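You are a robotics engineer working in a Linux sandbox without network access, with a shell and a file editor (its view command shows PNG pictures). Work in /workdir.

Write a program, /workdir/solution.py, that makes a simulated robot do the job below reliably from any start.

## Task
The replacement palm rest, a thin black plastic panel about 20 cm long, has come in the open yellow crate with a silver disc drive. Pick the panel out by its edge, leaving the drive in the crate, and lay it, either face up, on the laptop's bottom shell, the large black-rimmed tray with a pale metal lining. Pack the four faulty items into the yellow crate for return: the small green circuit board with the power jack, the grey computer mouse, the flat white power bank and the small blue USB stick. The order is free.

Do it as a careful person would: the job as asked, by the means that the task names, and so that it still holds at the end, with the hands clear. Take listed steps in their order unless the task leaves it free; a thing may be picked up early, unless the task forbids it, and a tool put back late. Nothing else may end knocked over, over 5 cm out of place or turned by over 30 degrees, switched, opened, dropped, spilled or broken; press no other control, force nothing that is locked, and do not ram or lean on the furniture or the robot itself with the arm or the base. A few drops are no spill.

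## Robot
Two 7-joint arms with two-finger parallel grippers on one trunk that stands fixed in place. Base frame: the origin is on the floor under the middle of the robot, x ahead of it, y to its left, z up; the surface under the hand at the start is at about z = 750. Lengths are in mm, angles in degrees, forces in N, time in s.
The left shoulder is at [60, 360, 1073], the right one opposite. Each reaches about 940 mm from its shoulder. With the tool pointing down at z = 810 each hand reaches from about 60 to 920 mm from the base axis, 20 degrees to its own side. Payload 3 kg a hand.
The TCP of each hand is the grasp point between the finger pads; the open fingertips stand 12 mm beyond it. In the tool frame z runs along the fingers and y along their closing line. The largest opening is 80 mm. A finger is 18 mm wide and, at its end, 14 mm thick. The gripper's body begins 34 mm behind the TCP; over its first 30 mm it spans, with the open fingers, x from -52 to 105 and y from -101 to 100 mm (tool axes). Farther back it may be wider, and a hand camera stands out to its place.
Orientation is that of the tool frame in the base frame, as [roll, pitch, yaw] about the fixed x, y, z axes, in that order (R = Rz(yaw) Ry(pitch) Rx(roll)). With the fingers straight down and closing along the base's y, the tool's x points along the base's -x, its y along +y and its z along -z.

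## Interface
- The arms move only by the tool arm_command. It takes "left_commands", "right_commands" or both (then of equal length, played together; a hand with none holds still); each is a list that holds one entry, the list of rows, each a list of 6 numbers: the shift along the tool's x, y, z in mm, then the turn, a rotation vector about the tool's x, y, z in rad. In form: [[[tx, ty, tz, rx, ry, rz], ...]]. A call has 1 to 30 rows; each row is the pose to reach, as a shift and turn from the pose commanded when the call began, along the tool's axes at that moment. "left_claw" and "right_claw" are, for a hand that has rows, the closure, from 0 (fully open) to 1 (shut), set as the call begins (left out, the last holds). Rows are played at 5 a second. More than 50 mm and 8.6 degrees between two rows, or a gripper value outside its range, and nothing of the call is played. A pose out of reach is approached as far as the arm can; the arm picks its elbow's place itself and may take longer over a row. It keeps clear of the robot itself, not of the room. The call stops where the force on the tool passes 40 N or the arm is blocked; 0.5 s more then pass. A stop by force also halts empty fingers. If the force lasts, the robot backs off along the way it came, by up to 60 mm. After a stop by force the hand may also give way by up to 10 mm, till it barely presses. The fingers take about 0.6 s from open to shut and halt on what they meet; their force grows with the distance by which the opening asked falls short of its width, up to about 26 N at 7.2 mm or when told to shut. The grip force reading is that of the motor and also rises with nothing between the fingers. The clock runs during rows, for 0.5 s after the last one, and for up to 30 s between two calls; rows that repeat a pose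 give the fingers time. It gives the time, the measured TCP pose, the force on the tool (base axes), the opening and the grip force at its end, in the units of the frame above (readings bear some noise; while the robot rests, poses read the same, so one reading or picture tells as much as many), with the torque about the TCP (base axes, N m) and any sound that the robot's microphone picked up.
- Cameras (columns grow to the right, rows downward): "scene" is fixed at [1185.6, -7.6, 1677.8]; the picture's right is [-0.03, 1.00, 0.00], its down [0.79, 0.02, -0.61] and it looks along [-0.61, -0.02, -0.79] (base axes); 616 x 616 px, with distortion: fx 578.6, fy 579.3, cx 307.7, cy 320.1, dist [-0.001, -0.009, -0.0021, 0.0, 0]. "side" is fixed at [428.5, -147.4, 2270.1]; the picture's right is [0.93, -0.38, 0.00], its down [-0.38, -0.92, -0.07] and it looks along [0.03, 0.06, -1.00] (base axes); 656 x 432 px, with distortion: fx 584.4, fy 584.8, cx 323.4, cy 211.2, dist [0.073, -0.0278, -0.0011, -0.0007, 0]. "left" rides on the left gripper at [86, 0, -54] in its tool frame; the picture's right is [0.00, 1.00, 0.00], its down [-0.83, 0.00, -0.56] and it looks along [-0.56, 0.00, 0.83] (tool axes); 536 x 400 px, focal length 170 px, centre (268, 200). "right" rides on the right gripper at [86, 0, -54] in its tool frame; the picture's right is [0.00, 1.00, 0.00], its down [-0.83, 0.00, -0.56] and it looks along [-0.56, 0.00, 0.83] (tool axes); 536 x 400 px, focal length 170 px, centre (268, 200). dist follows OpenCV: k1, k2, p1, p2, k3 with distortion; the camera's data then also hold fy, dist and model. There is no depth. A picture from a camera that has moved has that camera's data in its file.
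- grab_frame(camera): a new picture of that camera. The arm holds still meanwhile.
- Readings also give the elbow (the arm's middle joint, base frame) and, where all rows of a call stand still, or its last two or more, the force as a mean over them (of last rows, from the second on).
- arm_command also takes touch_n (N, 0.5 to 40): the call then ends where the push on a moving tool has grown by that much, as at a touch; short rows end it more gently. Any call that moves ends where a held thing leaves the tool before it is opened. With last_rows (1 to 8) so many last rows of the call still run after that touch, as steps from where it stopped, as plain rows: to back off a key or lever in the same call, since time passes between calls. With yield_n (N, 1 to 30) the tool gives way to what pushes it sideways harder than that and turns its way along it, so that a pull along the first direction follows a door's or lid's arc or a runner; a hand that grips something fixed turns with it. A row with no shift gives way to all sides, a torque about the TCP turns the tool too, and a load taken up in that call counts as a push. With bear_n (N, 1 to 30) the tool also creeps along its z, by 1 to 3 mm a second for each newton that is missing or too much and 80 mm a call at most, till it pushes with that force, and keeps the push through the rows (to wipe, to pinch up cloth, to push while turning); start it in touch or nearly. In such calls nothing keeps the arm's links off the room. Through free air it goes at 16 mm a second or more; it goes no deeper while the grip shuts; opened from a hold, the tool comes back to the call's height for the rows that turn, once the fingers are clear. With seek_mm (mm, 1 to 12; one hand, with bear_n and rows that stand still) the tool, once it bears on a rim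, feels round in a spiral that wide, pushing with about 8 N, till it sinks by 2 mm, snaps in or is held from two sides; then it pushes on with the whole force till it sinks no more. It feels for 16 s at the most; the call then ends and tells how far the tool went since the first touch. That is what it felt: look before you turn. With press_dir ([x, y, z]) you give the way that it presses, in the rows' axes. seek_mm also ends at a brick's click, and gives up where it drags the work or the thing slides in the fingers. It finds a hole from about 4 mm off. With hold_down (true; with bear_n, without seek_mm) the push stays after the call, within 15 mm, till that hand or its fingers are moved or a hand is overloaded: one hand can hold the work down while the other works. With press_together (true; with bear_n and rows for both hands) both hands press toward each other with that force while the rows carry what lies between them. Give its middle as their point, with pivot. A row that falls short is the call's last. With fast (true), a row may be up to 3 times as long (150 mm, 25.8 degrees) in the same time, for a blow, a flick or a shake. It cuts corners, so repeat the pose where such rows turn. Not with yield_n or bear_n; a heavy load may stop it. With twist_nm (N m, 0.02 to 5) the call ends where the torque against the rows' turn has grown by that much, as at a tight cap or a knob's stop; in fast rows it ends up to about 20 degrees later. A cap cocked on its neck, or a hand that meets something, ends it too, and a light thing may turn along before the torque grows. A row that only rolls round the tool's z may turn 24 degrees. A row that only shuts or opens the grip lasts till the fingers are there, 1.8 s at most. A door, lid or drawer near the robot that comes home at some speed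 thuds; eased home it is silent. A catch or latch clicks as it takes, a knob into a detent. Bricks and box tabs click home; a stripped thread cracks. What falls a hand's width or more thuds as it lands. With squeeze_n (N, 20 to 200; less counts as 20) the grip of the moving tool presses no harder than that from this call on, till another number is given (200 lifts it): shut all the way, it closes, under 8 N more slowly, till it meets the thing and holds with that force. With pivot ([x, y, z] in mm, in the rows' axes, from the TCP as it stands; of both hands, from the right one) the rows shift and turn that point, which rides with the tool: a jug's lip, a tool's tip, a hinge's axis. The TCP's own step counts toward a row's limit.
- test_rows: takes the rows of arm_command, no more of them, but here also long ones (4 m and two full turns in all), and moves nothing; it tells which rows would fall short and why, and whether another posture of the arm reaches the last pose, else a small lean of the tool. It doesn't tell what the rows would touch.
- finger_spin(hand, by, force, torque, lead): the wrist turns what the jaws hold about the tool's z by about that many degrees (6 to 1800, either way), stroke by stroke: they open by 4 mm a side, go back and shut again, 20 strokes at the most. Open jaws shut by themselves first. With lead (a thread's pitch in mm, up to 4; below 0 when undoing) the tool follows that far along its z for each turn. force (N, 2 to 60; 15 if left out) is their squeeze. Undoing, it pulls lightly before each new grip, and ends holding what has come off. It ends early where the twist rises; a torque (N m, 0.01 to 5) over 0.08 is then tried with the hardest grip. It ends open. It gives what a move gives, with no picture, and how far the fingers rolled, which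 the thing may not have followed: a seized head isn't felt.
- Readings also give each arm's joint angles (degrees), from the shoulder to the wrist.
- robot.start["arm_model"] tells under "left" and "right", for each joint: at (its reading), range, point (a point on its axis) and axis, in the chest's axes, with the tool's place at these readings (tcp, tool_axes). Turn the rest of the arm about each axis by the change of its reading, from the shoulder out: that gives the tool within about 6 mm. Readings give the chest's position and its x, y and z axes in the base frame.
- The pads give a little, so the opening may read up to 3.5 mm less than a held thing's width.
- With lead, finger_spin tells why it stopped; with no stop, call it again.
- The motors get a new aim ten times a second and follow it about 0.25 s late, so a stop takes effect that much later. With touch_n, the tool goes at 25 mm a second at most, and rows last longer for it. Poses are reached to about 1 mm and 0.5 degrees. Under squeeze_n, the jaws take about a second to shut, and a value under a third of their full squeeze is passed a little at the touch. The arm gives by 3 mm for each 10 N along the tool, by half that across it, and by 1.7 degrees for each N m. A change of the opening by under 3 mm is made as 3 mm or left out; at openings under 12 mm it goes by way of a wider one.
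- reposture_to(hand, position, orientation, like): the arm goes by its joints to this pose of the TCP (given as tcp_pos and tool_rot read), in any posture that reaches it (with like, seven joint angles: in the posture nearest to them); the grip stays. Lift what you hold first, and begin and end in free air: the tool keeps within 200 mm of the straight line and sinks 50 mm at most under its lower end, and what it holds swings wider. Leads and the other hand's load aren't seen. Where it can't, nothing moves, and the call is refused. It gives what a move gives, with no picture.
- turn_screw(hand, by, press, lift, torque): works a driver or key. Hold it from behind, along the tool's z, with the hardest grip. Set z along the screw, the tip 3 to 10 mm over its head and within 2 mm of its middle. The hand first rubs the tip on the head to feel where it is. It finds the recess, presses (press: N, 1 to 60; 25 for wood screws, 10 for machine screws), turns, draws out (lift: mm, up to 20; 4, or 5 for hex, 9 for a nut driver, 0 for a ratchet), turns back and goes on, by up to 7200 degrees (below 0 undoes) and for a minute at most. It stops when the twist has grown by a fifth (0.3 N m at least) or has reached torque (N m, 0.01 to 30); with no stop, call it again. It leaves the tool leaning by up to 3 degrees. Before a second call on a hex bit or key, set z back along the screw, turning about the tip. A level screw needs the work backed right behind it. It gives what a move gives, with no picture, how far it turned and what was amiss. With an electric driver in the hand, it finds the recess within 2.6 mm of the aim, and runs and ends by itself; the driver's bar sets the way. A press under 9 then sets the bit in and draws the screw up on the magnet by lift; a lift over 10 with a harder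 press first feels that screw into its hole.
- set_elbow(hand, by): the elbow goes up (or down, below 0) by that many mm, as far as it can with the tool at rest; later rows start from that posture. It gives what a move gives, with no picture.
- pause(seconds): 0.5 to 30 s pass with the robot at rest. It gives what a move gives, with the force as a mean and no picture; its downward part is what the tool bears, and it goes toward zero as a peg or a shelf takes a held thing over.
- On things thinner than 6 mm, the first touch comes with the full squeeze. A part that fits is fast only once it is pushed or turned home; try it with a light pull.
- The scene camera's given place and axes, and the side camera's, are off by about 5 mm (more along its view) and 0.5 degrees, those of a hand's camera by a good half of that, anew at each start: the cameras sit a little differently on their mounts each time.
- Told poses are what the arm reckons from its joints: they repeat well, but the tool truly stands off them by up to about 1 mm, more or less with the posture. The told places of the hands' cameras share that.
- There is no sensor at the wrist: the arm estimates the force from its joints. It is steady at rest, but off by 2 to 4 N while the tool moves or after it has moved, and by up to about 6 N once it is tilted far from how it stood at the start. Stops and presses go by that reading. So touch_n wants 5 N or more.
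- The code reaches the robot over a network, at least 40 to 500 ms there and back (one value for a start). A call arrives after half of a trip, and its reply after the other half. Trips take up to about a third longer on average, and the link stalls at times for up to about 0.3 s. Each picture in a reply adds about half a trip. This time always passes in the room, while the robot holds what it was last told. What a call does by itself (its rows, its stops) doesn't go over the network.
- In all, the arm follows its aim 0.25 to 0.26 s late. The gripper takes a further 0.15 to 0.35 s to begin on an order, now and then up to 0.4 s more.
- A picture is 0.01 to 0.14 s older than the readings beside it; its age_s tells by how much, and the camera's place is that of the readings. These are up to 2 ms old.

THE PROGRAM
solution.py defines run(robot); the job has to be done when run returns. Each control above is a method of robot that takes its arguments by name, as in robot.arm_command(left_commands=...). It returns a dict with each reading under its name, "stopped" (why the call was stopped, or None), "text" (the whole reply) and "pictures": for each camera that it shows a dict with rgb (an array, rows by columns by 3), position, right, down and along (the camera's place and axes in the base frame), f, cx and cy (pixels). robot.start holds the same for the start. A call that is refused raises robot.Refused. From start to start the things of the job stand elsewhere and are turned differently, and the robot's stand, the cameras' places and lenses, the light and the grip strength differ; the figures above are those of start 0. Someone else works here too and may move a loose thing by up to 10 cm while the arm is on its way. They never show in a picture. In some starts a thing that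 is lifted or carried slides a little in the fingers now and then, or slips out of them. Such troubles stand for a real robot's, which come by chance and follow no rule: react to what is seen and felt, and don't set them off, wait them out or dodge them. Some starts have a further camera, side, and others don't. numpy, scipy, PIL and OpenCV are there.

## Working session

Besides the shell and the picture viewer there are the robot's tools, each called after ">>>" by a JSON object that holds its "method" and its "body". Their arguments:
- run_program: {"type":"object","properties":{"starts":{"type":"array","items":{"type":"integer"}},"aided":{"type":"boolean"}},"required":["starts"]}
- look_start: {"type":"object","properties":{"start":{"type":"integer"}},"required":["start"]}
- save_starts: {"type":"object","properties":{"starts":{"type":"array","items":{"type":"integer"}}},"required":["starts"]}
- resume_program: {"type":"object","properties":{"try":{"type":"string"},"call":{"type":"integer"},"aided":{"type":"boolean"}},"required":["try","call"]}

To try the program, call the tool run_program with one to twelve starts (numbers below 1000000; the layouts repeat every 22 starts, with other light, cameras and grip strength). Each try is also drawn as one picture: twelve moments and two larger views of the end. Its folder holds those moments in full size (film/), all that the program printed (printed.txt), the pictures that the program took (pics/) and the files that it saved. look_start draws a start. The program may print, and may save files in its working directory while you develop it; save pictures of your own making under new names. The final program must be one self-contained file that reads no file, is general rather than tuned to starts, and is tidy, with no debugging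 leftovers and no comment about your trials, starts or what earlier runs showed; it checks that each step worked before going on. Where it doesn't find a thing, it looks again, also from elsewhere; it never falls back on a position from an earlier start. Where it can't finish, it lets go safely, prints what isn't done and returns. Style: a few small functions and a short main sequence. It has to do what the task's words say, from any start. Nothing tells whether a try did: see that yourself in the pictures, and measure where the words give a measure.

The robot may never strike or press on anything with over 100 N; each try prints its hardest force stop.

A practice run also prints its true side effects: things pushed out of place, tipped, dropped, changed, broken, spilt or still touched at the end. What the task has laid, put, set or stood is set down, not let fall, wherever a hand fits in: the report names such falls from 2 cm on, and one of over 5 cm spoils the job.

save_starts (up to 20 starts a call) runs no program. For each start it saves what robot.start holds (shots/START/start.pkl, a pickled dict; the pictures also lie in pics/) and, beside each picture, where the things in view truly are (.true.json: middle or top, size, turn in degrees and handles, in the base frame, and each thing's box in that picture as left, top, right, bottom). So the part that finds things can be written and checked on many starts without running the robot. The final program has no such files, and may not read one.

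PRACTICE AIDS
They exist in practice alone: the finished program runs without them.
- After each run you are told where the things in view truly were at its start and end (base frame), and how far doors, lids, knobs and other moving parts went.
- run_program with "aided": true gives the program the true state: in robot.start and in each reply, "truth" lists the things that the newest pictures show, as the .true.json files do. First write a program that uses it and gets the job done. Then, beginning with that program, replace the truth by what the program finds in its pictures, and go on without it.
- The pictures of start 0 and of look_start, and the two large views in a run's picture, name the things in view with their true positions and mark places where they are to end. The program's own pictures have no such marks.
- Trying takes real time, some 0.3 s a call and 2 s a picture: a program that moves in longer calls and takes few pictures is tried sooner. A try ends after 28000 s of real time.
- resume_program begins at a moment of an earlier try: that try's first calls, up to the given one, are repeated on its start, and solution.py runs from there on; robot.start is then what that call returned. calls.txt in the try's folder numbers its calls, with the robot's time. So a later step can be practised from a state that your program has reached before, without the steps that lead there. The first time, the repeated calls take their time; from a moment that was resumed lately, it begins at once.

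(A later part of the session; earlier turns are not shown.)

View /workdir/v/o.png

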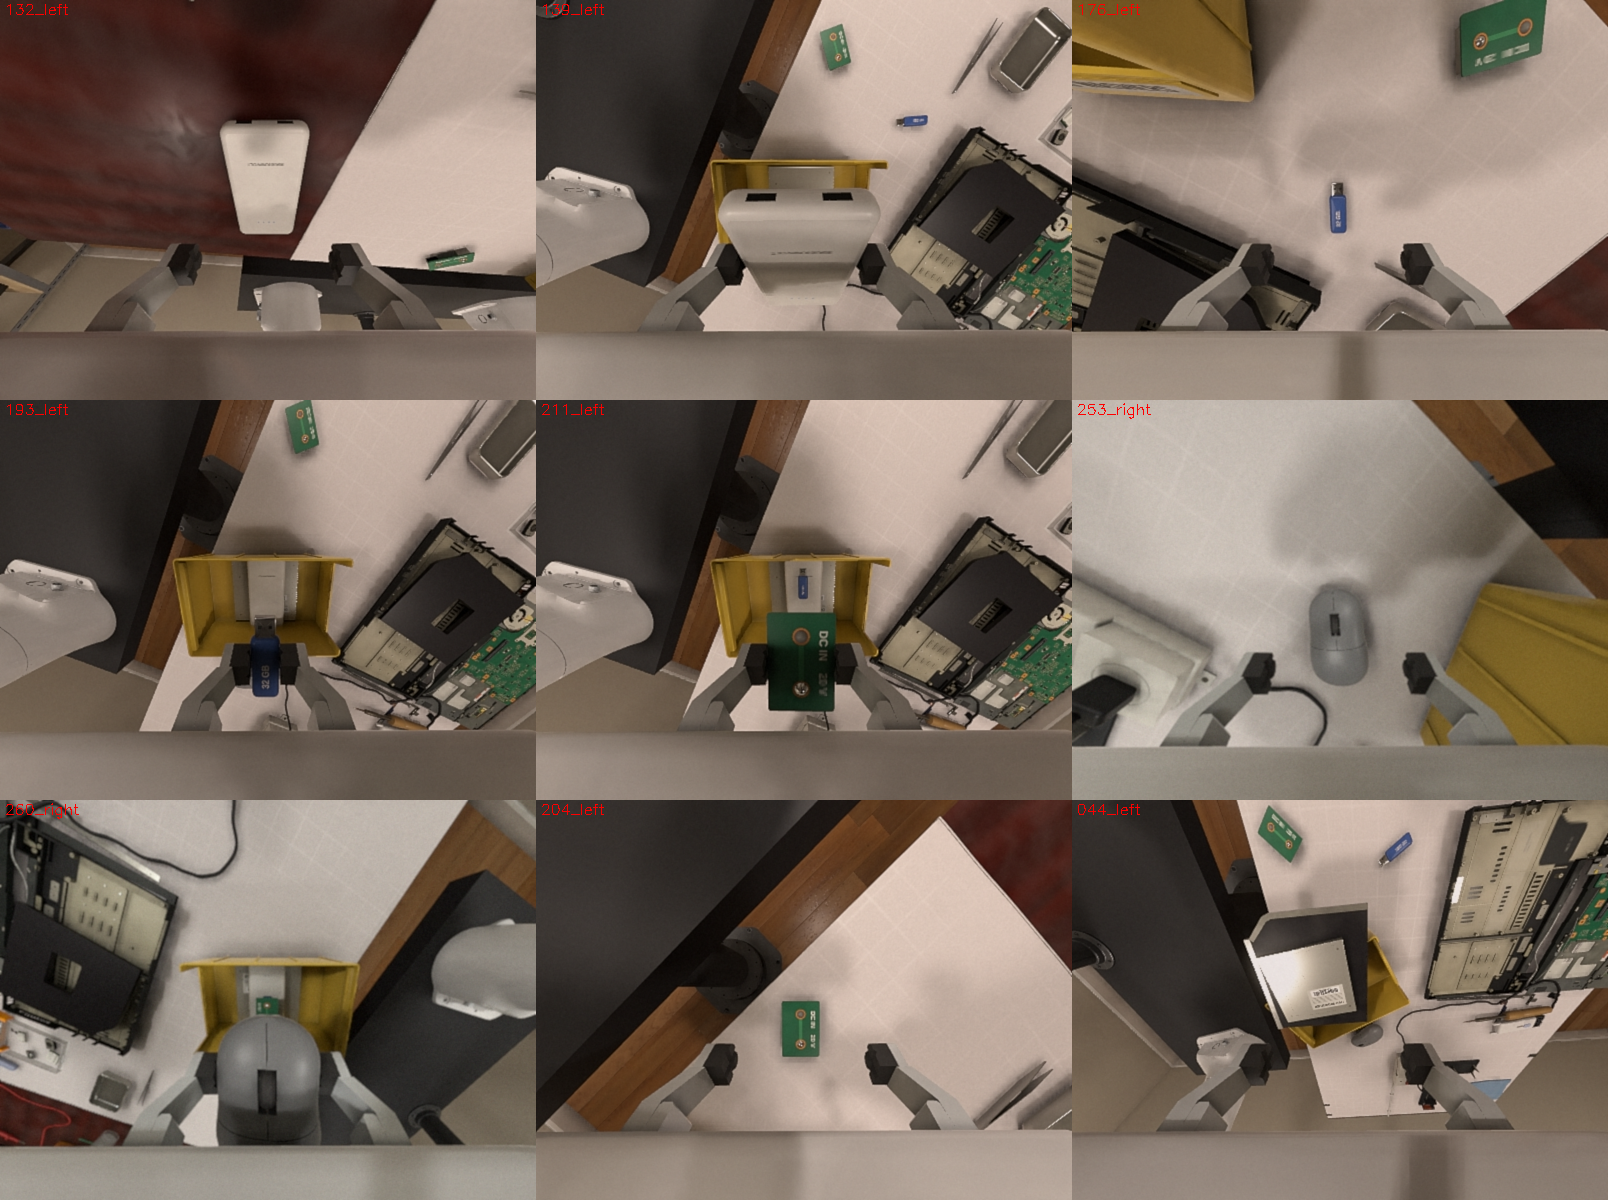

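```bash
cd /workdir && ls -la . src dev && cat mk && wc -l src/*.py && cat src/a_geom.py src/b_view.py
```

```text
.:
total 100
drwxr-xr-x  9 agent agent  4096 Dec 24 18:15 .
drwxr-xr-x 22 root  root   4096 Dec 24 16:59 ..
drwxr-xr-x  2 agent agent  4096 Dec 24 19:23 dev
-rwxr-xr-x  1 agent agent    48 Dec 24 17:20 mk
drwxr-xr-x  2 agent agent  4096 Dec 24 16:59 pics
drwxr-xr-x 41 agent agent  4096 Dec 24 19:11 runs
drwxr-xr-x 42 agent agent  4096 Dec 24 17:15 shots
-rw-r--r--  1 agent agent 56214 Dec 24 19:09 solution.py
drwxr-xr-x  2 agent agent  4096 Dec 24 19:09 src
drwxr-xr-x  3 agent agent  4096 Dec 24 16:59 start0
drwxr-xr-x  2 agent agent  4096 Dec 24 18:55 v

dev:
total 128
drwxr-xr-x 2 agent agent 4096 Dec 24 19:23 .
drwxr-xr-x 9 agent agent 4096 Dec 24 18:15 ..
-rw-r--r-- 1 agent agent 1845 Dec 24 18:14 ds.py
-rw-r--r-- 1 agent agent 1035 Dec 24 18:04 e1.py
-rw-r--r-- 1 agent agent  821 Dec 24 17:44 e2.py
-rw-r--r-- 1 agent agent 1008 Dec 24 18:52 env.py
-rw-r--r-- 1 agent agent 7250 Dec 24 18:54 fits.pkl
-rw-r--r-- 1 agent agent 3085 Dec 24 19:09 hook.py
-rwxr-xr-x 1 agent agent  290 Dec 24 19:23 lg
-rw-r--r-- 1 agent agent 4584 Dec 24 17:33 lib0.py
-rw-r--r-- 1 agent agent  646 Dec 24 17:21 mont.py
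-rw-r--r-- 1 agent agent 3785 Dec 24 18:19 mounts.pkl
-rw-r--r-- 1 agent agent  643 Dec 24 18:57 off.py
-rw-r--r-- 1 agent agent  589 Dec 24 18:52 t1.py
-rw-r--r-- 1 agent agent  458 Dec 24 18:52 t10.py
-rw-r--r-- 1 agent agent  696 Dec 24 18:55 t11.py
-rw-r--r-- 1 agent agent  823 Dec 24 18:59 t12.py
-rw-r--r-- 1 agent agent 1337 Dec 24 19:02 t13.py
-rw-r--r-- 1 agent agent 1408 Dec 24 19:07 t14.py
-rw-r--r-- 1 agent agent 1195 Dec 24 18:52 t2.py
-rw-r--r-- 1 agent agent 1655 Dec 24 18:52 t3.py
-rw-r--r-- 1 agent agent  528 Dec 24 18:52 t4.py
-rw-r--r-- 1 agent agent  650 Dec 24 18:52 t5.py
-rw-r--r-- 1 agent agent  811 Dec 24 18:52 t6.py
-rw-r--r-- 1 agent agent 2840 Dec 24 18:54 t6.txt
-rw-r--r-- 1 agent agent  648 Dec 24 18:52 t7.py
-rw-r--r-- 1 agent agent 1287 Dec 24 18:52 t8.py
-rw-r--r-- 1 agent agent 1219 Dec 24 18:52 t9.py
-rw-r--r-- 1 agent agent  529 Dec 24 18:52 tab.py
-rw-r--r-- 1 agent agent 1392 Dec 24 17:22 vis.py

src:
total 72
drwxr-xr-x 2 agent agent  4096 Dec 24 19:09 .
drwxr-xr-x 9 agent agent  4096 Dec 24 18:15 ..
-rw-r--r-- 1 agent agent  3983 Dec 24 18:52 a_geom.py
-rw-r--r-- 1 agent agent  3569 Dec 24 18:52 b_view.py
-rw-r--r-- 1 agent agent 10991 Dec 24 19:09 c_find.py
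-rw-r--r-- 1 agent agent  4472 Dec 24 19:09 d_flat.py
-rw-r--r-- 1 agent agent 11243 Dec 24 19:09 e_arm.py
-rw-r--r-- 1 agent agent  7255 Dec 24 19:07 f_panel.py
-rw-r--r-- 1 agent agent  6715 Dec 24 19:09 g_pack.py
-rw-r--r-- 1 agent agent  4901 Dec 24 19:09 h_main.py
#!/bin/bash
cd /workdir; cat "$@" > solution.py
  110 src/a_geom.py
   60 src/b_view.py
  172 src/c_find.py
   79 src/d_flat.py
  204 src/e_arm.py
  130 src/f_panel.py
  117 src/g_pack.py
  128 src/h_main.py
 1000 total
"""Lay the palm rest on the laptop shell and pack the four faulty items into the crate.

Lengths are in mm and angles in degrees, in the robot's base frame unless stated otherwise.
A pose is a 4 x 4 matrix; the geometry works on single poses and on arrays of them alike.
"""
import itertools
from dataclasses import dataclass, field

import cv2
import numpy as np
from numpy.linalg import inv, norm
from scipy import ndimage
from scipy.spatial.transform import Rotation

X, Y, Z = np.eye(3)
TABLE = 750.0


class Setback(Exception):
    """A step did not work."""


# ---------------------------------------------------------------- geometry

def unit(v):
    return v / norm(v, axis=-1, keepdims=True)


def grid(*axes):
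    return np.stack(np.meshgrid(*axes, indexing='ij'), -1).astype(float)


def combinations(*axes):
    """All combinations of the given values, as one array for each of them."""
    return grid(*axes).reshape(-1, len(axes)).T


def turn(axis, angle):
    vectors = np.radians(angle)[..., None] * axis
    return Rotation.from_rotvec(vectors.reshape(-1, 3)).as_matrix().reshape(*vectors.shape, 3)


def pose(position=(0, 0, 0), axes=np.eye(3)):
    T = np.zeros((*np.broadcast_shapes(np.shape(position)[:-1], np.shape(axes)[:-2]), 4, 4))
    T[..., :3, :3], T[..., :3, 3], T[..., 3, 3] = axes, position, 1
    return T


def shift(x=0, y=0, z=0):
    return pose(np.stack(np.broadcast_arrays(x, y, z), -1))


def spin(axis, angle):
    return pose(axes=turn(axis, angle))


def raised(T, height):
    """The pose moved straight up to that height, unless it is there already."""
    return shift(z=np.maximum(height - T[..., 2, 3], 0)) @ T


def apply(T, points):
    points = np.asarray(points, float)
    return points @ T[..., :3, :3].swapaxes(-1, -2) + (T[:3, 3] if T.ndim == 2 else T[..., None, :3, 3])


def nudge(step):
    """The pose of a shift and a rotation vector, six numbers in mm and degrees."""
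    return pose(step[..., :3], turn(step[..., 3:], 1))


def offset(A, B):
    """The shift and rotation vector that lead from A to B, in A's axes."""
    D = inv(A) @ B
    turns = Rotation.from_matrix(D[..., :3, :3].reshape(-1, 3, 3)).as_rotvec(degrees=True)
    return np.concatenate([D[..., :3, 3], turns.reshape(D.shape[:-2] + (3,))], -1)


def blend(A, B, count):
    """That many even steps from A to B, along a new axis."""
    return A[..., None, :, :] @ nudge(offset(A, B)[..., None, :] * np.arange(1, count + 1)[:, None] / count)


def path_through(keys, step, angle):
    """The poses on the way through the key poses, at most step mm and angle degrees apart."""
    legs = [keys[0][None]]
    for A, B in zip(keys, keys[1:]):
        legs.append(blend(A, B, int(max(norm(offset(A, B).reshape(2, 3), axis=1) / [step, angle])) + 1))
    return np.concatenate(legs)


def block(low, high, frame=np.eye(4)):
    """A solid between two corners in a frame: the pose of its middle, and its half sizes."""
    return frame @ pose(np.add(low, high) / 2), abs(np.subtract(high, low)) / 2


def clearance(poses, parts, solids):
    """For each pose of a body made of blocks along its axes, its least gap to the solids (by separating axes)."""
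    middles, halves = np.array([T[:3, 3] for T, _ in parts]), np.array([half for _, half in parts])
    back, least = inv(poses), np.full(poses.shape[:-2], 50.0)
    for T, half in solids:
        beyond = abs(apply(inv(T), poses[..., :3, 3])) - half
        near = norm(beyond.clip(0), axis=-1) < norm(abs(middles) + halves, axis=1).max() + least
        local = back[near] @ T
        sides = local[:, :3, :3].swapaxes(1, 2)
        crossed = np.cross(np.eye(3)[:, None], sides[:, None]).reshape(-1, 9, 3)
        axes = unit(np.concatenate([0 * sides + np.eye(3), sides, crossed], 1) + 1e-9)
        gaps = abs(axes @ (local[:, :3, 3:] - middles.T)) - abs(axes) @ halves.T - abs(axes @ local[:, :3, :3]) @ half[:, None]
        least[near] = np.minimum(least[near], gaps.max(1).min(1))
    return least

# ---------------------------------------------------------------- pictures

def edge_of(profile):
    """Where a row of brightness values falls most steeply, to a fraction of a pixel."""
    fall = -np.diff(ndimage.gaussian_filter1d(profile, 0.7))
    i = np.argmax(fall[1:-1]) + 1
    return i + 0.5 + 0.5 * (fall[i - 1] - fall[i + 1]) / min(fall[i - 1] - 2 * fall[i] + fall[i + 1], -1e-6)


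def camera_mount(pictures):
    """How a hand's camera sits off its told place, from where it shows the open fingers' black pads."""
    grey = np.max([picture['rgb'] for picture in pictures], 0).mean(2)
    inner, top = [], []
    for half in (grey[:, 267::-1], grey[:, 268:]):
        column = 45 + int(edge_of(half[255:266, 45:85].mean(0)))
        top.append(228 + edge_of(half[228:266, column + 8:column + 18].mean(1)))
        inner.append(45.5 + edge_of(half[round(top[-1]) + 11:round(top[-1]) + 17, 45:85].mean(0)))
    forward = 106 * (1 - 64.2 / np.mean(inner))
    mount = np.array([(inner[0] - inner[1]) * (106 - forward) / 340,
                      28.5 - (np.mean(top) - 199.5) * (97 - forward) / 170, forward, 0, 0, (top[0] - top[1]) / 3])
    return mount if np.all(abs(mount) < [10, 10, 18, 1, 1, 1.2]) else np.zeros(6)


class View:
    """A picture from a hand camera, with its place and its colours relative to the white bench mat."""

    def __init__(self, picture, mount):
        self.focal, self.centre = picture['f'], np.array([picture['cx'], picture['cy']]) - 0.5
        axes = np.column_stack([picture[k] for k in ('right', 'down', 'along')])
        self.pose = pose(picture['position'], axes) @ nudge(mount)
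        self.eye = self.pose[:3, 3]
        rgb = np.asarray(picture['rgb'], np.float32)
        self.clear = np.ones(rgb.shape[:2], np.float32)
        self.clear[314:] = self.clear[238:, 140:212] = self.clear[238:, 324:396] = 0
        self.clear[270:, 70:212] = self.clear[270:, 324:466] = 0
        flat = (grid(*map(np.arange, rgb.shape[:2]))[..., ::-1] - self.centre) / self.focal
        self.rays = np.dstack([flat, np.ones(rgb.shape[:2])]) @ self.pose[:3, :3].T
        self.ground = self.eye + self.rays * (TABLE - self.eye[2]) / np.minimum(self.rays[..., 2:], -1e-3)
        on_bench = (abs(self.ground[..., 0] - 650) < 450) & (abs(self.ground[..., 1]) < 600) & (self.clear > 0)
        pale = rgb[on_bench & (rgb.min(2) > 0.7 * rgb.max(2))]
        low, high = np.percentile(pale.sum(1), [60, 92])
        self.rgb = rgb / pale[(pale.sum(1) >= low) & (pale.sum(1) <= high)].mean(0)
        self.hue, self.sat, self.light = cv2.split(cv2.cvtColor(cv2.GaussianBlur(self.rgb, None, 0.6), cv2.COLOR_RGB2HSV))
        self.yellow = (abs(self.hue - 45) < 9) & (self.sat > 0.4) & (self.light > 0.15)
        self.dark = (self.light < 0.42) & (self.sat * self.light < 0.08)
        self.grey = (self.light < 0.85) & (self.sat < 0.2) | self.dark
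        rimmed = ndimage.binary_fill_holes(cv2.morphologyEx(self.dark.astype(np.uint8), cv2.MORPH_CLOSE, np.ones((13, 13))))
        self.framed = rimmed & (self.sat < 0.2) | self.dark

    def project(self, points):
        local = (points - self.eye) @ self.pose[:3, :3]
        return self.centre + self.focal * local[..., :2] / np.maximum(local[..., 2:], 1e-3)

    def sample(self, image, points):
        pixels = np.clip(self.project(points), -9, 9999).astype(np.float32)
        rows = pixels.reshape(len(pixels), -1, 2)
        values = cv2.remap(np.asarray(image, np.float32), rows, None, cv2.INTER_LINEAR)
        return values.reshape(pixels.shape[:-1] + image.shape[2:])
```

```bash
cd /workdir && cat src/c_find.py src/d_flat.py
```

```text
# ---------------------------------------------------------------- finding the crate and the panel

# Crate axes: x across, y toward the back wall, origin under its middle on the bench.
CRATE_X, CRATE_Y, CRATE_RIM, CRATE_FRONT, CRATE_FLOOR = 75.0, 117.5, 125.0, 66.0, 4.0
CRATE_CORNERS = np.vstack([grid([-71.5, 71.5], [-115, 115], [0]).reshape(-1, 3),
                           grid([-73.5, 73.5], [-116.3, 116.3], [CRATE_RIM]).reshape(-1, 3)])
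# Panel axes: origin in the middle of the plain face; the other face has lips along -x and +y.
PANEL_X, PANEL_Y, PANEL_THICK, PANEL_LIP = 88.5, 101.3, 9.0, 13.0
PANEL_OUTLINE = np.array([[PANEL_X, -PANEL_Y], [PANEL_X, PANEL_Y], [-46, PANEL_Y], [-PANEL_X, 70], [-PANEL_X, -PANEL_Y]])
PANEL_CORNERS = np.vstack([np.c_[PANEL_OUTLINE, [0] * 5], np.c_[PANEL_OUTLINE, [PANEL_THICK] + [PANEL_LIP] * 4]])
PANEL_LIP_EDGES = np.array([[[85, 94.5, 12], [-45, 94.5, 12]], [[-77.5, 30, 12], [-77.5, -100, 12]]])


def border(start, end, outward, count, width=0):
    """Points along an edge, each with the way out of the body and the width of a strip of other colour inside it."""
    return np.c_[np.linspace(start, end, count), np.tile([*unit(np.array(outward, float)), width], (count, 1))]


def crate_depth(crate, view):
    """For each pixel, the depth at which its ray first meets a wall of the crate."""
    start, rays = apply(inv(crate), view.eye), view.rays @ crate[:3, :3]
    depth = np.full(rays.shape[:2], 1e4)
    for axis, place, top in ((0, -CRATE_X, CRATE_RIM), (0, CRATE_X, CRATE_RIM), (1, CRATE_Y, CRATE_RIM), (1, -CRATE_Y, CRATE_FRONT)):
        far = (place - start[axis]) / (rays[..., axis] + 1e-9)
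        hit = start + far[..., None] * rays
        meets = (far > 0) & (abs(hit[..., 1 - axis]) < (CRATE_Y, CRATE_X)[axis]) & (abs(hit[..., 2] - top / 2) < top / 2)
        depth = np.where(meets, np.minimum(far, depth), depth)
    return depth


def border_scores(views, layers, borders, places, turns, reach):
    """For many poses, how well a body's colour lies just inside its borders and the background just outside."""
    axes = turns.as_matrix().transpose(0, 2, 1)
    inner, outer = (places[:, None] + (borders[:, :3] + borders[:, 3:6] * step) @ axes for step in (-reach - borders[:, 6:], reach))
    scores = 0
    for view, layer in zip(views, layers):
        body, _, gap, depth = view.sample(layer, inner).transpose(2, 0, 1)
        seen = (inner - view.eye) @ view.pose[:3, 2] < depth
        scores = scores + (seen * (body * view.sample(layer[..., 1], outer) - gap)).mean(1) / len(views)
    lowest = (places[:, 2:] + axes[..., 2] @ borders[:, :3].T).min(1)
    return scores - 0.01 * np.maximum(TABLE - 2 - lowest, 0)


def likely_poses(views, layers, borders, places, turns, spread, tribes=6, start=1.0):
    """Breed the best of many guessed poses, in several tribes; gives each tribe's best, the very best first."""
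    random, layers = np.random.default_rng(0), [np.float32(layer) for layer in layers]
    for scale in np.geomspace(start, 0.12, int(12 * start)):
        scores = border_scores(views, layers, borders, places, turns, 2 + 22 * scale).reshape(tribes, -1)
        best = np.argsort(-scores)[:, :int(5 + 20 * scale)] + np.arange(tribes)[:, None] * scores.shape[1]
        found = [pose(places[i], turns[i].as_matrix()) for i in best[np.argsort(-scores.max(1)), 0]]
        parents = best[:, np.arange(250) % best.shape[1]].ravel()
        steps = random.normal(size=(tribes, 250, 6)) * spread * scale
        steps[:, :best.shape[1]] = 0
        steps = steps.reshape(-1, 6)
        places, turns = places[parents] + steps[:, :3], Rotation.from_rotvec(steps[:, 3:], degrees=True) * turns[parents]
    return found


def silhouette(view, corners):
    """The edges that bound a convex body in a view, as pairs of corners."""
    hull = cv2.convexHull(view.project(corners).astype(np.float32), returnPoints=False)[:, 0]
    return np.c_[hull, np.roll(hull, -1)]


def edge_steps(view, image, ends, reach):
    """Along straight edges: points, their normals in the picture, and how far off and how strongly the image changes."""
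    share = (np.arange(14)[:, None] + 0.5) / 14
    points = (ends[:, :1] * (1 - share) + ends[:, 1:] * share).reshape(-1, 3)
    side = np.repeat(view.project(ends[:, 1]) - view.project(ends[:, 0]), 14, 0)
    normals = unit(side @ [[0, -1], [1, 0]] + 1e-9)
    steps = np.arange(-reach - 1, reach + 1.1, 0.25)
    probes = (view.project(points)[:, None] + steps[:, None] * normals[:, None]).astype(np.float32)
    values = cv2.remap(image, probes, None, cv2.INTER_LINEAR)
    change = norm(values[:, 8:, 1:] - values[:, :-8, 1:], axis=2)
    peak = np.maximum(change - 0.7 * change.max(1, keepdims=True), 0) + 1e-9
    strength = np.clip(change.max(1) / 0.2 - 0.3, 0, 1) * (values[..., 0].min(1) > 0.9)
    return points, normals, peak @ steps[4:-4] / peak.sum(1), strength * np.minimum(norm(side, axis=1) / 70, 1)


def fit_edges(views, images, depths, edges, T, free):
    """Move a body until its edges lie on those in the images; gives the pose and how much edge then fits per view."""
    moves = np.eye(6)[free]
    for reach in (4, 3, 2, 2, 1.5, 1.5):
        slopes, gaps, weights, nudged = [], [], [], [T @ nudge(move) @ inv(T) for move in moves]
        for view, image, depth in zip(views, images, depths):
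            points, normals, gap, strength = edge_steps(view, image, apply(T, edges(view, T)), reach)
            shifts = view.project(np.array([apply(N, points) for N in nudged])) - view.project(points)
            slopes.append((shifts * normals).sum(2).T)
            gaps.append(gap)
            weights.append(strength * ((points - view.eye) @ view.pose[:3, 2] < view.sample(depth, points)))
        slope, gap, weight = map(np.concatenate, (slopes, gaps, weights))
        weight = weight / (1 + (gap / reach) ** 2) ** 2
        T = T @ nudge(np.linalg.solve(slope.T * weight @ slope + 0.05 * np.eye(len(free)), slope.T * weight @ gap) @ moves)
    return T, weight.sum() / len(views)


def crate_edges(view, T):
    ends = CRATE_CORNERS[silhouette(view, apply(T, CRATE_CORNERS))]
    in_front = np.all(ends[..., 1] < 0, 1)
    ends[in_front & np.all(ends[..., 2] > 0, 1)] *= [0.8, 1, CRATE_FRONT / CRATE_RIM]
    return ends[~in_front | np.any(ends[..., 2] > 0, 1)]


def panel_edges(view, T):
    ends = PANEL_CORNERS[silhouette(view, apply(T, PANEL_CORNERS))]
    facing = unit(apply(inv(T), view.eye))[2] > 0.4
    return np.vstack([ends, PANEL_LIP_EDGES]) if facing else ends


def fit_crate(views, guess):
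    images = [np.dstack([view.clear, 1.5 * np.clip((view.rgb[..., 1] - view.rgb[..., 2]) / view.light.clip(0.1), 0, 0.6)]) for view in views]
    depths = [1e4 * cv2.erode(np.float32(~view.framed), np.ones((5, 5))) for view in views]
    return fit_edges(views, images, depths, crate_edges, guess, [0, 1, 5])


def find_crate(views):
    """The pose and support of the open box whose outline parts yellow from the background in all views."""
    borders = [border([-50, 116, 125], [50, 116, 125], Y + Z, 6), border([-50, 115, 0], [50, 115, 0], Y - Z, 4),
               border([-50, -115, 66], [50, -115, 66], Z - Y, 6)]
    for s in (-1, 1):
        borders += [border([73 * s, -95, 125], [73 * s, 95, 125], s * X + Z, 9), border([72 * s, -95, 0], [72 * s, 95, 0], s * X - Z, 5),
                    border([72 * s, 115, 25], [72 * s, 115, 100], s * X + Y, 3), border([72 * s, -115, 20], [72 * s, -115, 55], s * X - Y, 2)]
    layers = [np.dstack([view.yellow, ~(view.yellow | view.dark), 0.3 * ~(view.yellow | view.framed), 1e4 * view.clear]) * view.clear[..., None] for view in views]
    random = np.random.default_rng(0)
    places = random.uniform([200, -400, TABLE], [750, 400, TABLE], (9000, 3))
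    turns = Rotation.from_euler('z', random.uniform(0, 360, 9000), degrees=True)
    guesses = likely_poses(views, layers, np.vstack(borders), places, turns, [14, 14, 0, 0, 0, 10])
    return max((fit_crate(views, guess @ spin(Z, half)) for guess in guesses[:3] for half in (0, 180)), key=lambda fit: fit[1])


def resting_poses(crate, count):
    """Random poses of the panel: lying on the crate's rim, or standing on an edge and leaning on a wall."""
    random = np.random.default_rng(0)
    flat = random.random(count) < 0.15
    tilt, quarter = np.where(flat, 0, random.uniform(35, 90, count)), random.integers(4, size=count)
    yaw = np.where(flat, random.uniform(0, 360, count), 90 * random.integers(4, size=count) + random.normal(0, 12, count))
    turns = Rotation.from_euler('ZXZ', np.c_[yaw, tilt, 90 * quarter], degrees=True)
    turns = turns * Rotation.from_euler('x', 180 * random.integers(2, size=count), degrees=True)
    height = np.where(flat, CRATE_RIM + 2, np.where(quarter % 2, PANEL_X, PANEL_Y) * np.sin(np.radians(tilt)) + 4)
    places = np.c_[random.uniform(-140, 140, count), random.uniform(-160, 160, count), height]
    return apply(crate, places), Rotation.from_matrix(crate[:3, :3]) * turns


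def find_panel(views, crate):
    """The pose and support of the thin plate whose outline parts black from the background in all views."""
    borders = np.vstack([border([88, -82, 5], [88, 82, 5], X, 9), border([-70, -101, 5], [70, -101, 5], -Y, 8),
                         border([-40, 101, 5], [70, 101, 5], Y, 7, 7), border([-88, -82, 5], [-88, 60, 5], -X, 8, 10),
                         border([-75, 80, 5], [-58, 92, 5], Y - X, 2, 8)])
    depths = [np.float32(crate_depth(crate, view)) for view in views]
    layers = [np.dstack([0.4 * view.framed + 0.6 * view.dark, ~view.framed, 0.5 * ~(view.framed | view.grey), depth]) * view.clear[..., None]
              for view, depth in zip(views, depths)]
    guesses = likely_poses(views, layers, borders, *resting_poses(crate, 18000), [8, 8, 6, 5, 5, 7])
    images = [np.dstack([view.clear, np.sqrt(view.rgb)]) for view in views]

    def merit(fit):
        lowest = apply(fit[0], PANEL_CORNERS)[:, 2].min() - TABLE
        return fit[1] - 0.7 * np.clip(min(abs(lowest - 2), abs(lowest - CRATE_RIM)) - 5, 0, 15)

    fits = [fit_edges(views, images, depths, panel_edges, guess, range(6)) for guess in guesses]
    for _ in range(2):
        best = max(fits, key=merit)[0]
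        twins = np.array([best @ pose(5 * Z) @ spin(Z, yaw) @ spin(X, flip) @ pose(-5 * Z) for yaw in (0, 90, 180, 270) for flip in (0, 180)])
        bred = likely_poses(views, layers, borders, twins[:, :3, 3], Rotation.from_matrix(twins[:, :3, :3]), [6, 6, 6, 3, 3, 3], 8, 0.5)
        fits += [fit_edges(views, images, depths, panel_edges, guess, range(6)) for guess in [*twins, *bred]]
    panel, support = max(fits, key=merit)
    middle = apply(panel, 4.5 * Z)
    if abs(panel[2, 2]) > 0.996 and abs(middle[2] - TABLE - CRATE_RIM - 4.5) < 7:
        level = Rotation.align_vectors([np.sign(panel[2, 2]) * Z], [panel[:3, 2]])[0].as_matrix() @ panel[:3, :3]
        panel = pose([*middle[:2], TABLE + CRATE_RIM + 4.5], level) @ pose(-4.5 * Z)
    return panel, support


# ---------------------------------------------------------------- finding flat things

@dataclass(frozen=True)
class Shape:
    """A thing as seen from above: a rounded rectangle (x along its length) at some level, and its colour."""
    name: str
    length: float
    width: float
    height: float
    radius: float
    level: float
    sure: float
    colour: object
    plug: float = 0

    def solid(self, place):
        reach = self.length / 2 + self.plug
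        return block([-reach, -self.width / 2, 0], [reach, self.width / 2, self.height], place)


STICK = Shape('USB stick', 46, 18, 9, 3, 8, 0.47, lambda v: (abs(v.hue - 222) < 20) & (v.sat > 0.18), plug=12)
BOARD = Shape('circuit board', 60, 40, 15, 2, 11, 0.35, lambda v: (abs(v.hue - 145) < 35) & (v.sat > 0.18))
BANK = Shape('power bank', 140, 68, 16, 9, 12, 0.7, lambda v: (v.sat < 0.07) * np.clip(v.light * 4 - 2.2, 0, 1))
MOUSE = Shape('mouse', 110, 60, 38, 28, 16, 0.33, lambda v: (abs(v.hue - 205) < 40) & (abs(v.sat - 0.08) < 0.06) & (abs(v.light - 0.6) < 0.3))
SHELL = Shape('shell', 335, 235, 35, 4, 33, 0.4, lambda v: (v.sat < 0.25) & (v.light < 0.9) & (v.dark | (abs(v.hue - 65) < 30) & (v.sat > 0.05)))
DRIVE = Shape('drive', 128, 126, 13, 1, 13, 0.5, lambda v: ~v.dark & ~v.yellow)
ITEMS = (BANK, STICK, BOARD, MOUSE)


def plane_maps(views, shape, cells):
    """On a plane's cells: edge directions (as doubled angles, so that their sign drops out) and the shape's colour."""
    sums, weight, size = 0, 1e-3, norm(cells[1, 0] - cells[0, 0])
    for view in views:
        rgb = cv2.GaussianBlur(view.sample(np.sqrt(view.rgb), cells), None, max(1.5 / size, 0.6))
        down, across = np.gradient(rgb, size, axis=(0, 1))
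        doubled = np.dstack([(down ** 2 - across ** 2).sum(2), 2 * (down * across).sum(2)])
        power = (down ** 2 + across ** 2).sum(2)
        clear = cv2.erode(view.sample(view.clear, cells), np.ones((5, 5)))
        rays = cells - view.eye
        trust = clear * (abs(unit(rays) @ unit(np.cross(cells[1, 0] - cells[0, 0], cells[0, 1] - cells[0, 0]))) * 400 / norm(rays, axis=2)) ** 3
        faint = 0.002 if shape is BANK else 0.012
        sums = sums + trust[..., None] * np.dstack([doubled / (power + faint ** 2)[..., None], view.sample(shape.colour(view), cells)])
        weight = weight + trust
    return np.float32(sums / weight[..., None])


def templates(shape, angle, size):
    """The shape, turned by angle, on cells of the given size: its outline's doubled normals, and its area."""
    half = int(np.hypot(shape.length, shape.width) / 2 / size) + 3
    local = size * grid(*[np.arange(-half, half + 1)] * 2) @ turn(Z, angle)[:2, :2]
    beyond = abs(local) - [shape.length / 2 - shape.radius, shape.width / 2 - shape.radius]
    distance = norm(beyond.clip(0), axis=2) + beyond.max(2).clip(None, 0) - shape.radius
    down, across = np.gradient(distance, size)
    line, area = np.exp(-0.5 * (distance / max(0.6 * size, 1.2)) ** 2), distance < -2
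    return np.float32(np.dstack([down ** 2 - across ** 2, 2 * down * across]) * (line / line.sum())[..., None]), np.float32(area / area.sum())


def match_shape(views, shape, plane, span, size, angles, allowed=None):
    """The best place for the shape within span of a plane's origin; gives its pose on the plane and a score up to 1."""
    margin = int(np.hypot(shape.length, shape.width) / 2 / size) + 3
    axes = [size * np.arange(-int(half / size) - margin, int(half / size) + margin + 1) for half in span]
    cells = grid(*axes, [0])[:, :, 0]
    maps = plane_maps(views, shape, apply(plane, cells + shape.level * Z))
    cells, best = cells[margin:-margin, margin:-margin], (None, -1)
    mask = 1 if allowed is None else allowed(apply(plane, cells))
    for angle in angles:
        line, area = templates(shape, angle, size)
        edge = cv2.matchTemplate(np.ascontiguousarray(maps[..., :2]), line, cv2.TM_CCORR)
        score = mask * edge.clip(0) * cv2.matchTemplate(np.ascontiguousarray(maps[..., 2]), area, cv2.TM_CCORR).clip(0, 0.8) / 0.8
        if score.max() > best[1]:
            best = plane @ pose(cells[np.unravel_index(score.argmax(), score.shape)], turn(Z, angle)), score.max()
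    return best


def find_shape(views, shape, plane, span, allowed=None, angles=range(0, 180, 5)):
    rough, _ = match_shape(views, shape, plane, span, 2.0 if shape.length < 100 else 3.0, angles, allowed)
    return match_shape(views, shape, rough, (8, 8), 1.0, np.arange(-5, 5.1, 1))
```

```bash
cd /workdir && cat src/e_arm.py
```

```text
# ---------------------------------------------------------------- the arms

DOWN = spin(Y, 180)  # fingers down, closing along y, the camera toward -x
BENCH = block([-400, -1500, 600], [1500, 1500, TABLE])
LINK = [block([-55] * 3, [55] * 3)]
HIGH = 1120.0


def hand(opening):
    """The gripper, its camera and the wrist as blocks in the tool's frame."""
    parts = [block([-22, -102, -60], [22, 102, -34]), block([-31, -102, -100], [31, 102, -50]), block([-45, -45, -290], [45, 45, -105]),
             block([-52, -20, -87], [0, 20, -45]), block([75, -20, -100], [110, 20, -50]),
             block([0, -15, -105], [52, 15, -83]), block([52, -15, -105], [75, 15, -75])]
    for side in (-1, 1):
        parts += [block([-9, side * opening / 2, -8], [9, side * (opening / 2 + 15), 12]),
                  block([-10, side * (opening / 2 + 4), -34], [10, side * (opening / 2 + 27), -8])]
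    return parts


class Chain:
    """The kinematics of one arm."""

    def __init__(self, start, name):
        model, chest = start['arm_model'][name], pose(start['chest position'], np.transpose(start['chest axes']))
        self.zero, (self.low, self.high) = np.array(model['at']), np.transpose(model['range'])
        self.points, self.axes = apply(chest, model['point']), unit(model['axis'] @ chest[:3, :3].T)
        self.tool = chest @ pose(model['tcp'], np.transpose(model['tool_axes']))
        side = np.sign(self.points[0, 1])
        self.robot = [block([-220, -30, 700], [-160, 40, 2000]), block([-20, -side * 290, 700], [130, -side * 430, 1000]),
                      block([-40, -side * 250, 1000], [160, -side * 470, 1450]), block([160, -side * 430, 1100], [450, -side * 700, 1500])]
        self.pedestal = block([-20, side * 280, 700], [140, side * 440, 1150])

    def forward(self, joints):
        """The tool's pose, and a point on each joint's axis and that axis."""
        links = pose(self.points) @ spin(self.axes, joints - self.zero) @ pose(-self.points)
        for j in range(1, 7):
            links[..., j, :, :] = links[..., j - 1, :, :] @ links[..., j, :, :]
        points, axes = ((links[..., :3, :3] @ vectors[..., None])[..., 0] for vectors in (self.points, self.axes))
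        return links[..., 6, :, :] @ self.tool, points + links[..., :3, 3], axes

    def step(self, joints, target, pull=0):
        """The least change of the joints toward a pose, with a pull away from their limits where the pose leaves it free."""
        tool, points, axes = self.forward(joints)
        turns = np.cross(tool[..., :3, :3], target[..., :3, :3], axis=-2).sum(-1) / 2
        error = np.degrees(np.concatenate([(target - tool)[..., :3, 3] / 300, turns], -1))[..., None]
        slopes = np.concatenate([np.cross(axes, tool[..., None, :3, 3] - points) / 300, axes], -1)
        jacobian = slopes.swapaxes(-1, -2)
        drift = -pull * ((2 * joints - self.high - self.low) / (self.high - self.low))[..., None] ** 3
        change = drift + slopes @ np.linalg.solve(jacobian @ slopes + 1e-3 * np.eye(6), error - jacobian @ drift)
        return np.clip(joints + change[..., 0].clip(-30, 30), self.low, self.high)

    def postures(self, targets):
        """For each pose, several attempts at joint angles that reach it."""
        joints = self.zero + np.random.default_rng(0).uniform(-1, 1, (12, 7)) * [50, 30, 50, 15, 130, 60, 150]
        joints = joints.clip(self.low, self.high)
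        for target in np.moveaxis(blend(self.forward(joints)[0], targets[:, None], 14), 2, 0):
            joints = self.step(joints + 0 * target[..., 0, :1], target, 8)
        return self.step(self.step(joints, targets[:, None]), targets[:, None])

    def strain(self, joints, paths, solids):
        """How awkward it is to follow each path from its joint angles, infinite if it can't be done; and the last angles."""
        track = []
        for target in paths.swapaxes(0, 1):
            joints = self.step(self.step(joints, target), target)
            track.append(joints)
        track = np.stack(track, 1)
        tools, points, _ = self.forward(track)
        margin = np.minimum(track - self.low - [0, 0, 0, 15, 0, 35, 0], self.high - track).min((1, 2))
        able = (margin > 8) & (abs(tools - paths)[..., :3, :].max((1, 2, 3)) < 1)
        elbow, wrist = points[able, ::2, 3], points[able, ::2, 4]
        links = pose(np.stack([wrist, 0.75 * wrist + 0.25 * elbow, 0.5 * (wrist + elbow), elbow], -2))
        room = np.full(len(paths), -1.0)
        room[able] = np.minimum.reduce([clearance(links, LINK, solids + self.robot).min((1, 2)),
                                        clearance(links[:, :, 0], LINK, [self.pedestal]).min(1),
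                                        clearance(tools[able, ::2], hand(80), self.robot + [self.pedestal]).min(1)])
        travel = abs(np.diff(track, axis=1)).max(2)
        cost = 0.5 * (28 - margin).clip(0) + 0.3 * (50 - room) + 0.02 * travel.sum(1) + (travel - 14).clip(0).sum(1)
        return np.where(room > 10, cost + 0.03 * (1250 - points[:, :, 3, 2].min(1)).clip(0), np.inf), joints


class Arm:
    """One arm of the robot, with its gripper and its camera."""

    def __init__(self, robot, name):
        self.robot, self.name, self.state = robot, name, robot.start
        self.chain, self.side, self.mount = Chain(robot.start, name), 1 if name == 'left' else -1, np.zeros(6)

    def reading(self, key):
        return np.array(self.state[f'{self.name}_{key}'])

    @property
    def pose(self):
        return pose(self.reading('tcp_pos'), Rotation.from_euler('xyz', self.reading('tool_rot'), degrees=True).as_matrix())

    def command(self, poses, claw=None, **options):
        if claw is not None:
            options[f'{self.name}_claw'] = 1 - claw / 80
        rows = offset(self.pose, poses) * np.repeat([1, np.radians(1)], 3)
        self.state = self.robot.arm_command(**{f'{self.name}_commands': [rows.tolist()]}, **options)

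    def follow(self, keys, step=35, angle=7, **options):
        """Move through the poses; it is a setback to be stopped or to fall short."""
        path = path_through([self.pose, *keys], step, angle)[1:]
        for poses in np.array_split(path, 1 + len(path) // 25):
            self.command(poses, **options)
            if self.state['stopped']:
                raise Setback(f"the {self.name} arm was stopped: {self.state['stopped']}")
            if np.any(abs(offset(self.pose, poses[-1])) > [8, 8, 8, 4, 4, 4]):
                raise Setback(f'the {self.name} arm fell short')

    def feel(self, keys):
        """Move gently through the poses until the hand touches something; tells whether it did."""
        try:
            self.follow(keys, 8, 3, touch_n=6)
        except Setback:
            if 'touch' not in (self.state['stopped'] or ''):
                raise
        return bool(self.state['stopped'])

    def grip(self, opening):
        """Open or shut the fingers to that width; gives the width that they come to."""
        self.command(np.array([self.pose] * 6), claw=opening)
        return float(self.reading('gripper_width'))

    def rise(self, height):
        if self.pose[2, 3] < height - 3:
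            self.follow([raised(self.pose, height)])

    def ratings(self, paths, solids):
        """For each path: the cost of the arm's best way to it and along it, and the posture to take, if it needs a new one."""
        count, joints = len(paths), self.reading('joint angles')
        top = raised(self.pose, paths[:, 0, 2, 3])
        ways = np.concatenate([blend(self.pose, top, 8), blend(top, paths[:, 0], 24)], 1)
        detour, arrivals = self.chain.strain(np.tile(joints, (count, 1)), ways, [])
        postures = np.concatenate([arrivals[:, None], self.chain.postures(paths[:, 0])], 1)
        cost = np.c_[0.3 * detour, 8 + 0.03 * abs(postures[:, 1:] - joints).max(2)]
        able = np.isfinite(cost) & (abs(self.chain.forward(postures)[0] - paths[:, :1]).max((2, 3)) < 1)
        cost[~able] = np.inf
        cost[able] += self.chain.strain(postures[able], paths[np.nonzero(able)[0]], solids)[0]
        return [(row.min(), options[row.argmin()] if row.argmin() else None) for row, options in zip(cost, postures)]

    def travel(self, target, posture):
        """Go high over the bench to a pose: straight, or by way of a new posture."""
        self.rise(target[2, 3] if posture is None else max(target[2, 3], HIGH))
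        if posture is not None:
            high = raised(target, HIGH)
            angles = Rotation.from_matrix(high[:3, :3]).as_euler('xyz', degrees=True)
            self.state = self.robot.reposture_to(hand=self.name, position=high[:3, 3].tolist(), orientation=angles.tolist(), like=posture.tolist())
        self.follow([target])

    def park(self):
        rest = shift(330, self.side * 560, 1150) @ DOWN
        if norm(offset(self.pose, rest)) > 10:
            self.travel(rest, self.ratings(rest[None, None], [])[0][1])

    def picture(self):
        return self.robot.grab_frame(camera=self.name)['pictures'][self.name]

    def view(self):
        return View(self.picture(), self.mount)


def evened(paths):
    """Paths of different lengths as one array, each held at its end."""
    length = max(map(len, paths))
    return np.array([path[np.arange(length).clip(0, len(path) - 1)] for path in paths])


def best_ways(arms, paths, costs, solids):
    """The paths that one of the arms can follow, as (cost, number of the path, arm, posture), the best first."""
    ways, order = [], [n for n in np.argsort(costs) if np.isfinite(costs[n])]
    while order and not (ways and min(way[0] for way in ways) < costs[order[0]] + 8):
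        batch, order = order[:24], order[24:]
        for arm in arms:
            ratings = arm.ratings(evened([paths[n] for n in batch]), solids)
            ways += [(costs[n] + cost, n, arm, posture) for n, (cost, posture) in zip(batch, ratings) if np.isfinite(cost)]
    return sorted(ways, key=lambda way: way[0])


def approach(arms, paths, costs, solids):
    """Bring an arm to the beginning of the best path that it can follow; gives the arm and the number of the path."""
    for _, n, arm, posture in best_ways(arms, paths, costs, solids)[:6]:
        arm.other.park()
        try:
            arm.travel(paths[n][0], arm.ratings(paths[n][None], solids)[0][1])
        except arm.robot.Refused:
            continue
        if np.isfinite(arm.chain.strain(arm.reading('joint angles')[None], paths[n][None], solids)[0][0]):
            return arm, n
    raise Setback('no arm can get there')


def viewpoints(target, distance, elevation, azimuth):
    """Tool poses whose camera looks at the target from that distance, that far down and in that direction."""
    aim = pose(target) @ spin(Z, azimuth) @ spin(Y, np.asarray(elevation) - 56.0) @ DOWN
    return aim @ pose(-distance * np.array([-0.56, 0, 0.83]) - [86, 0, -54])


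def aim(arm, target, distance, elevation, azimuth):
    """Point the arm's camera at the target, as nearly in the given way as the arm can."""
    more, aside = combinations([0, -10, 8], [0, -20, 20, -45, 45])
    poses = raised(viewpoints(target, distance, elevation + more, azimuth + aside), 990)
    approach([arm], poses[:, None], 0.6 * abs(more) + 0.4 * abs(aside), [BENCH])
```

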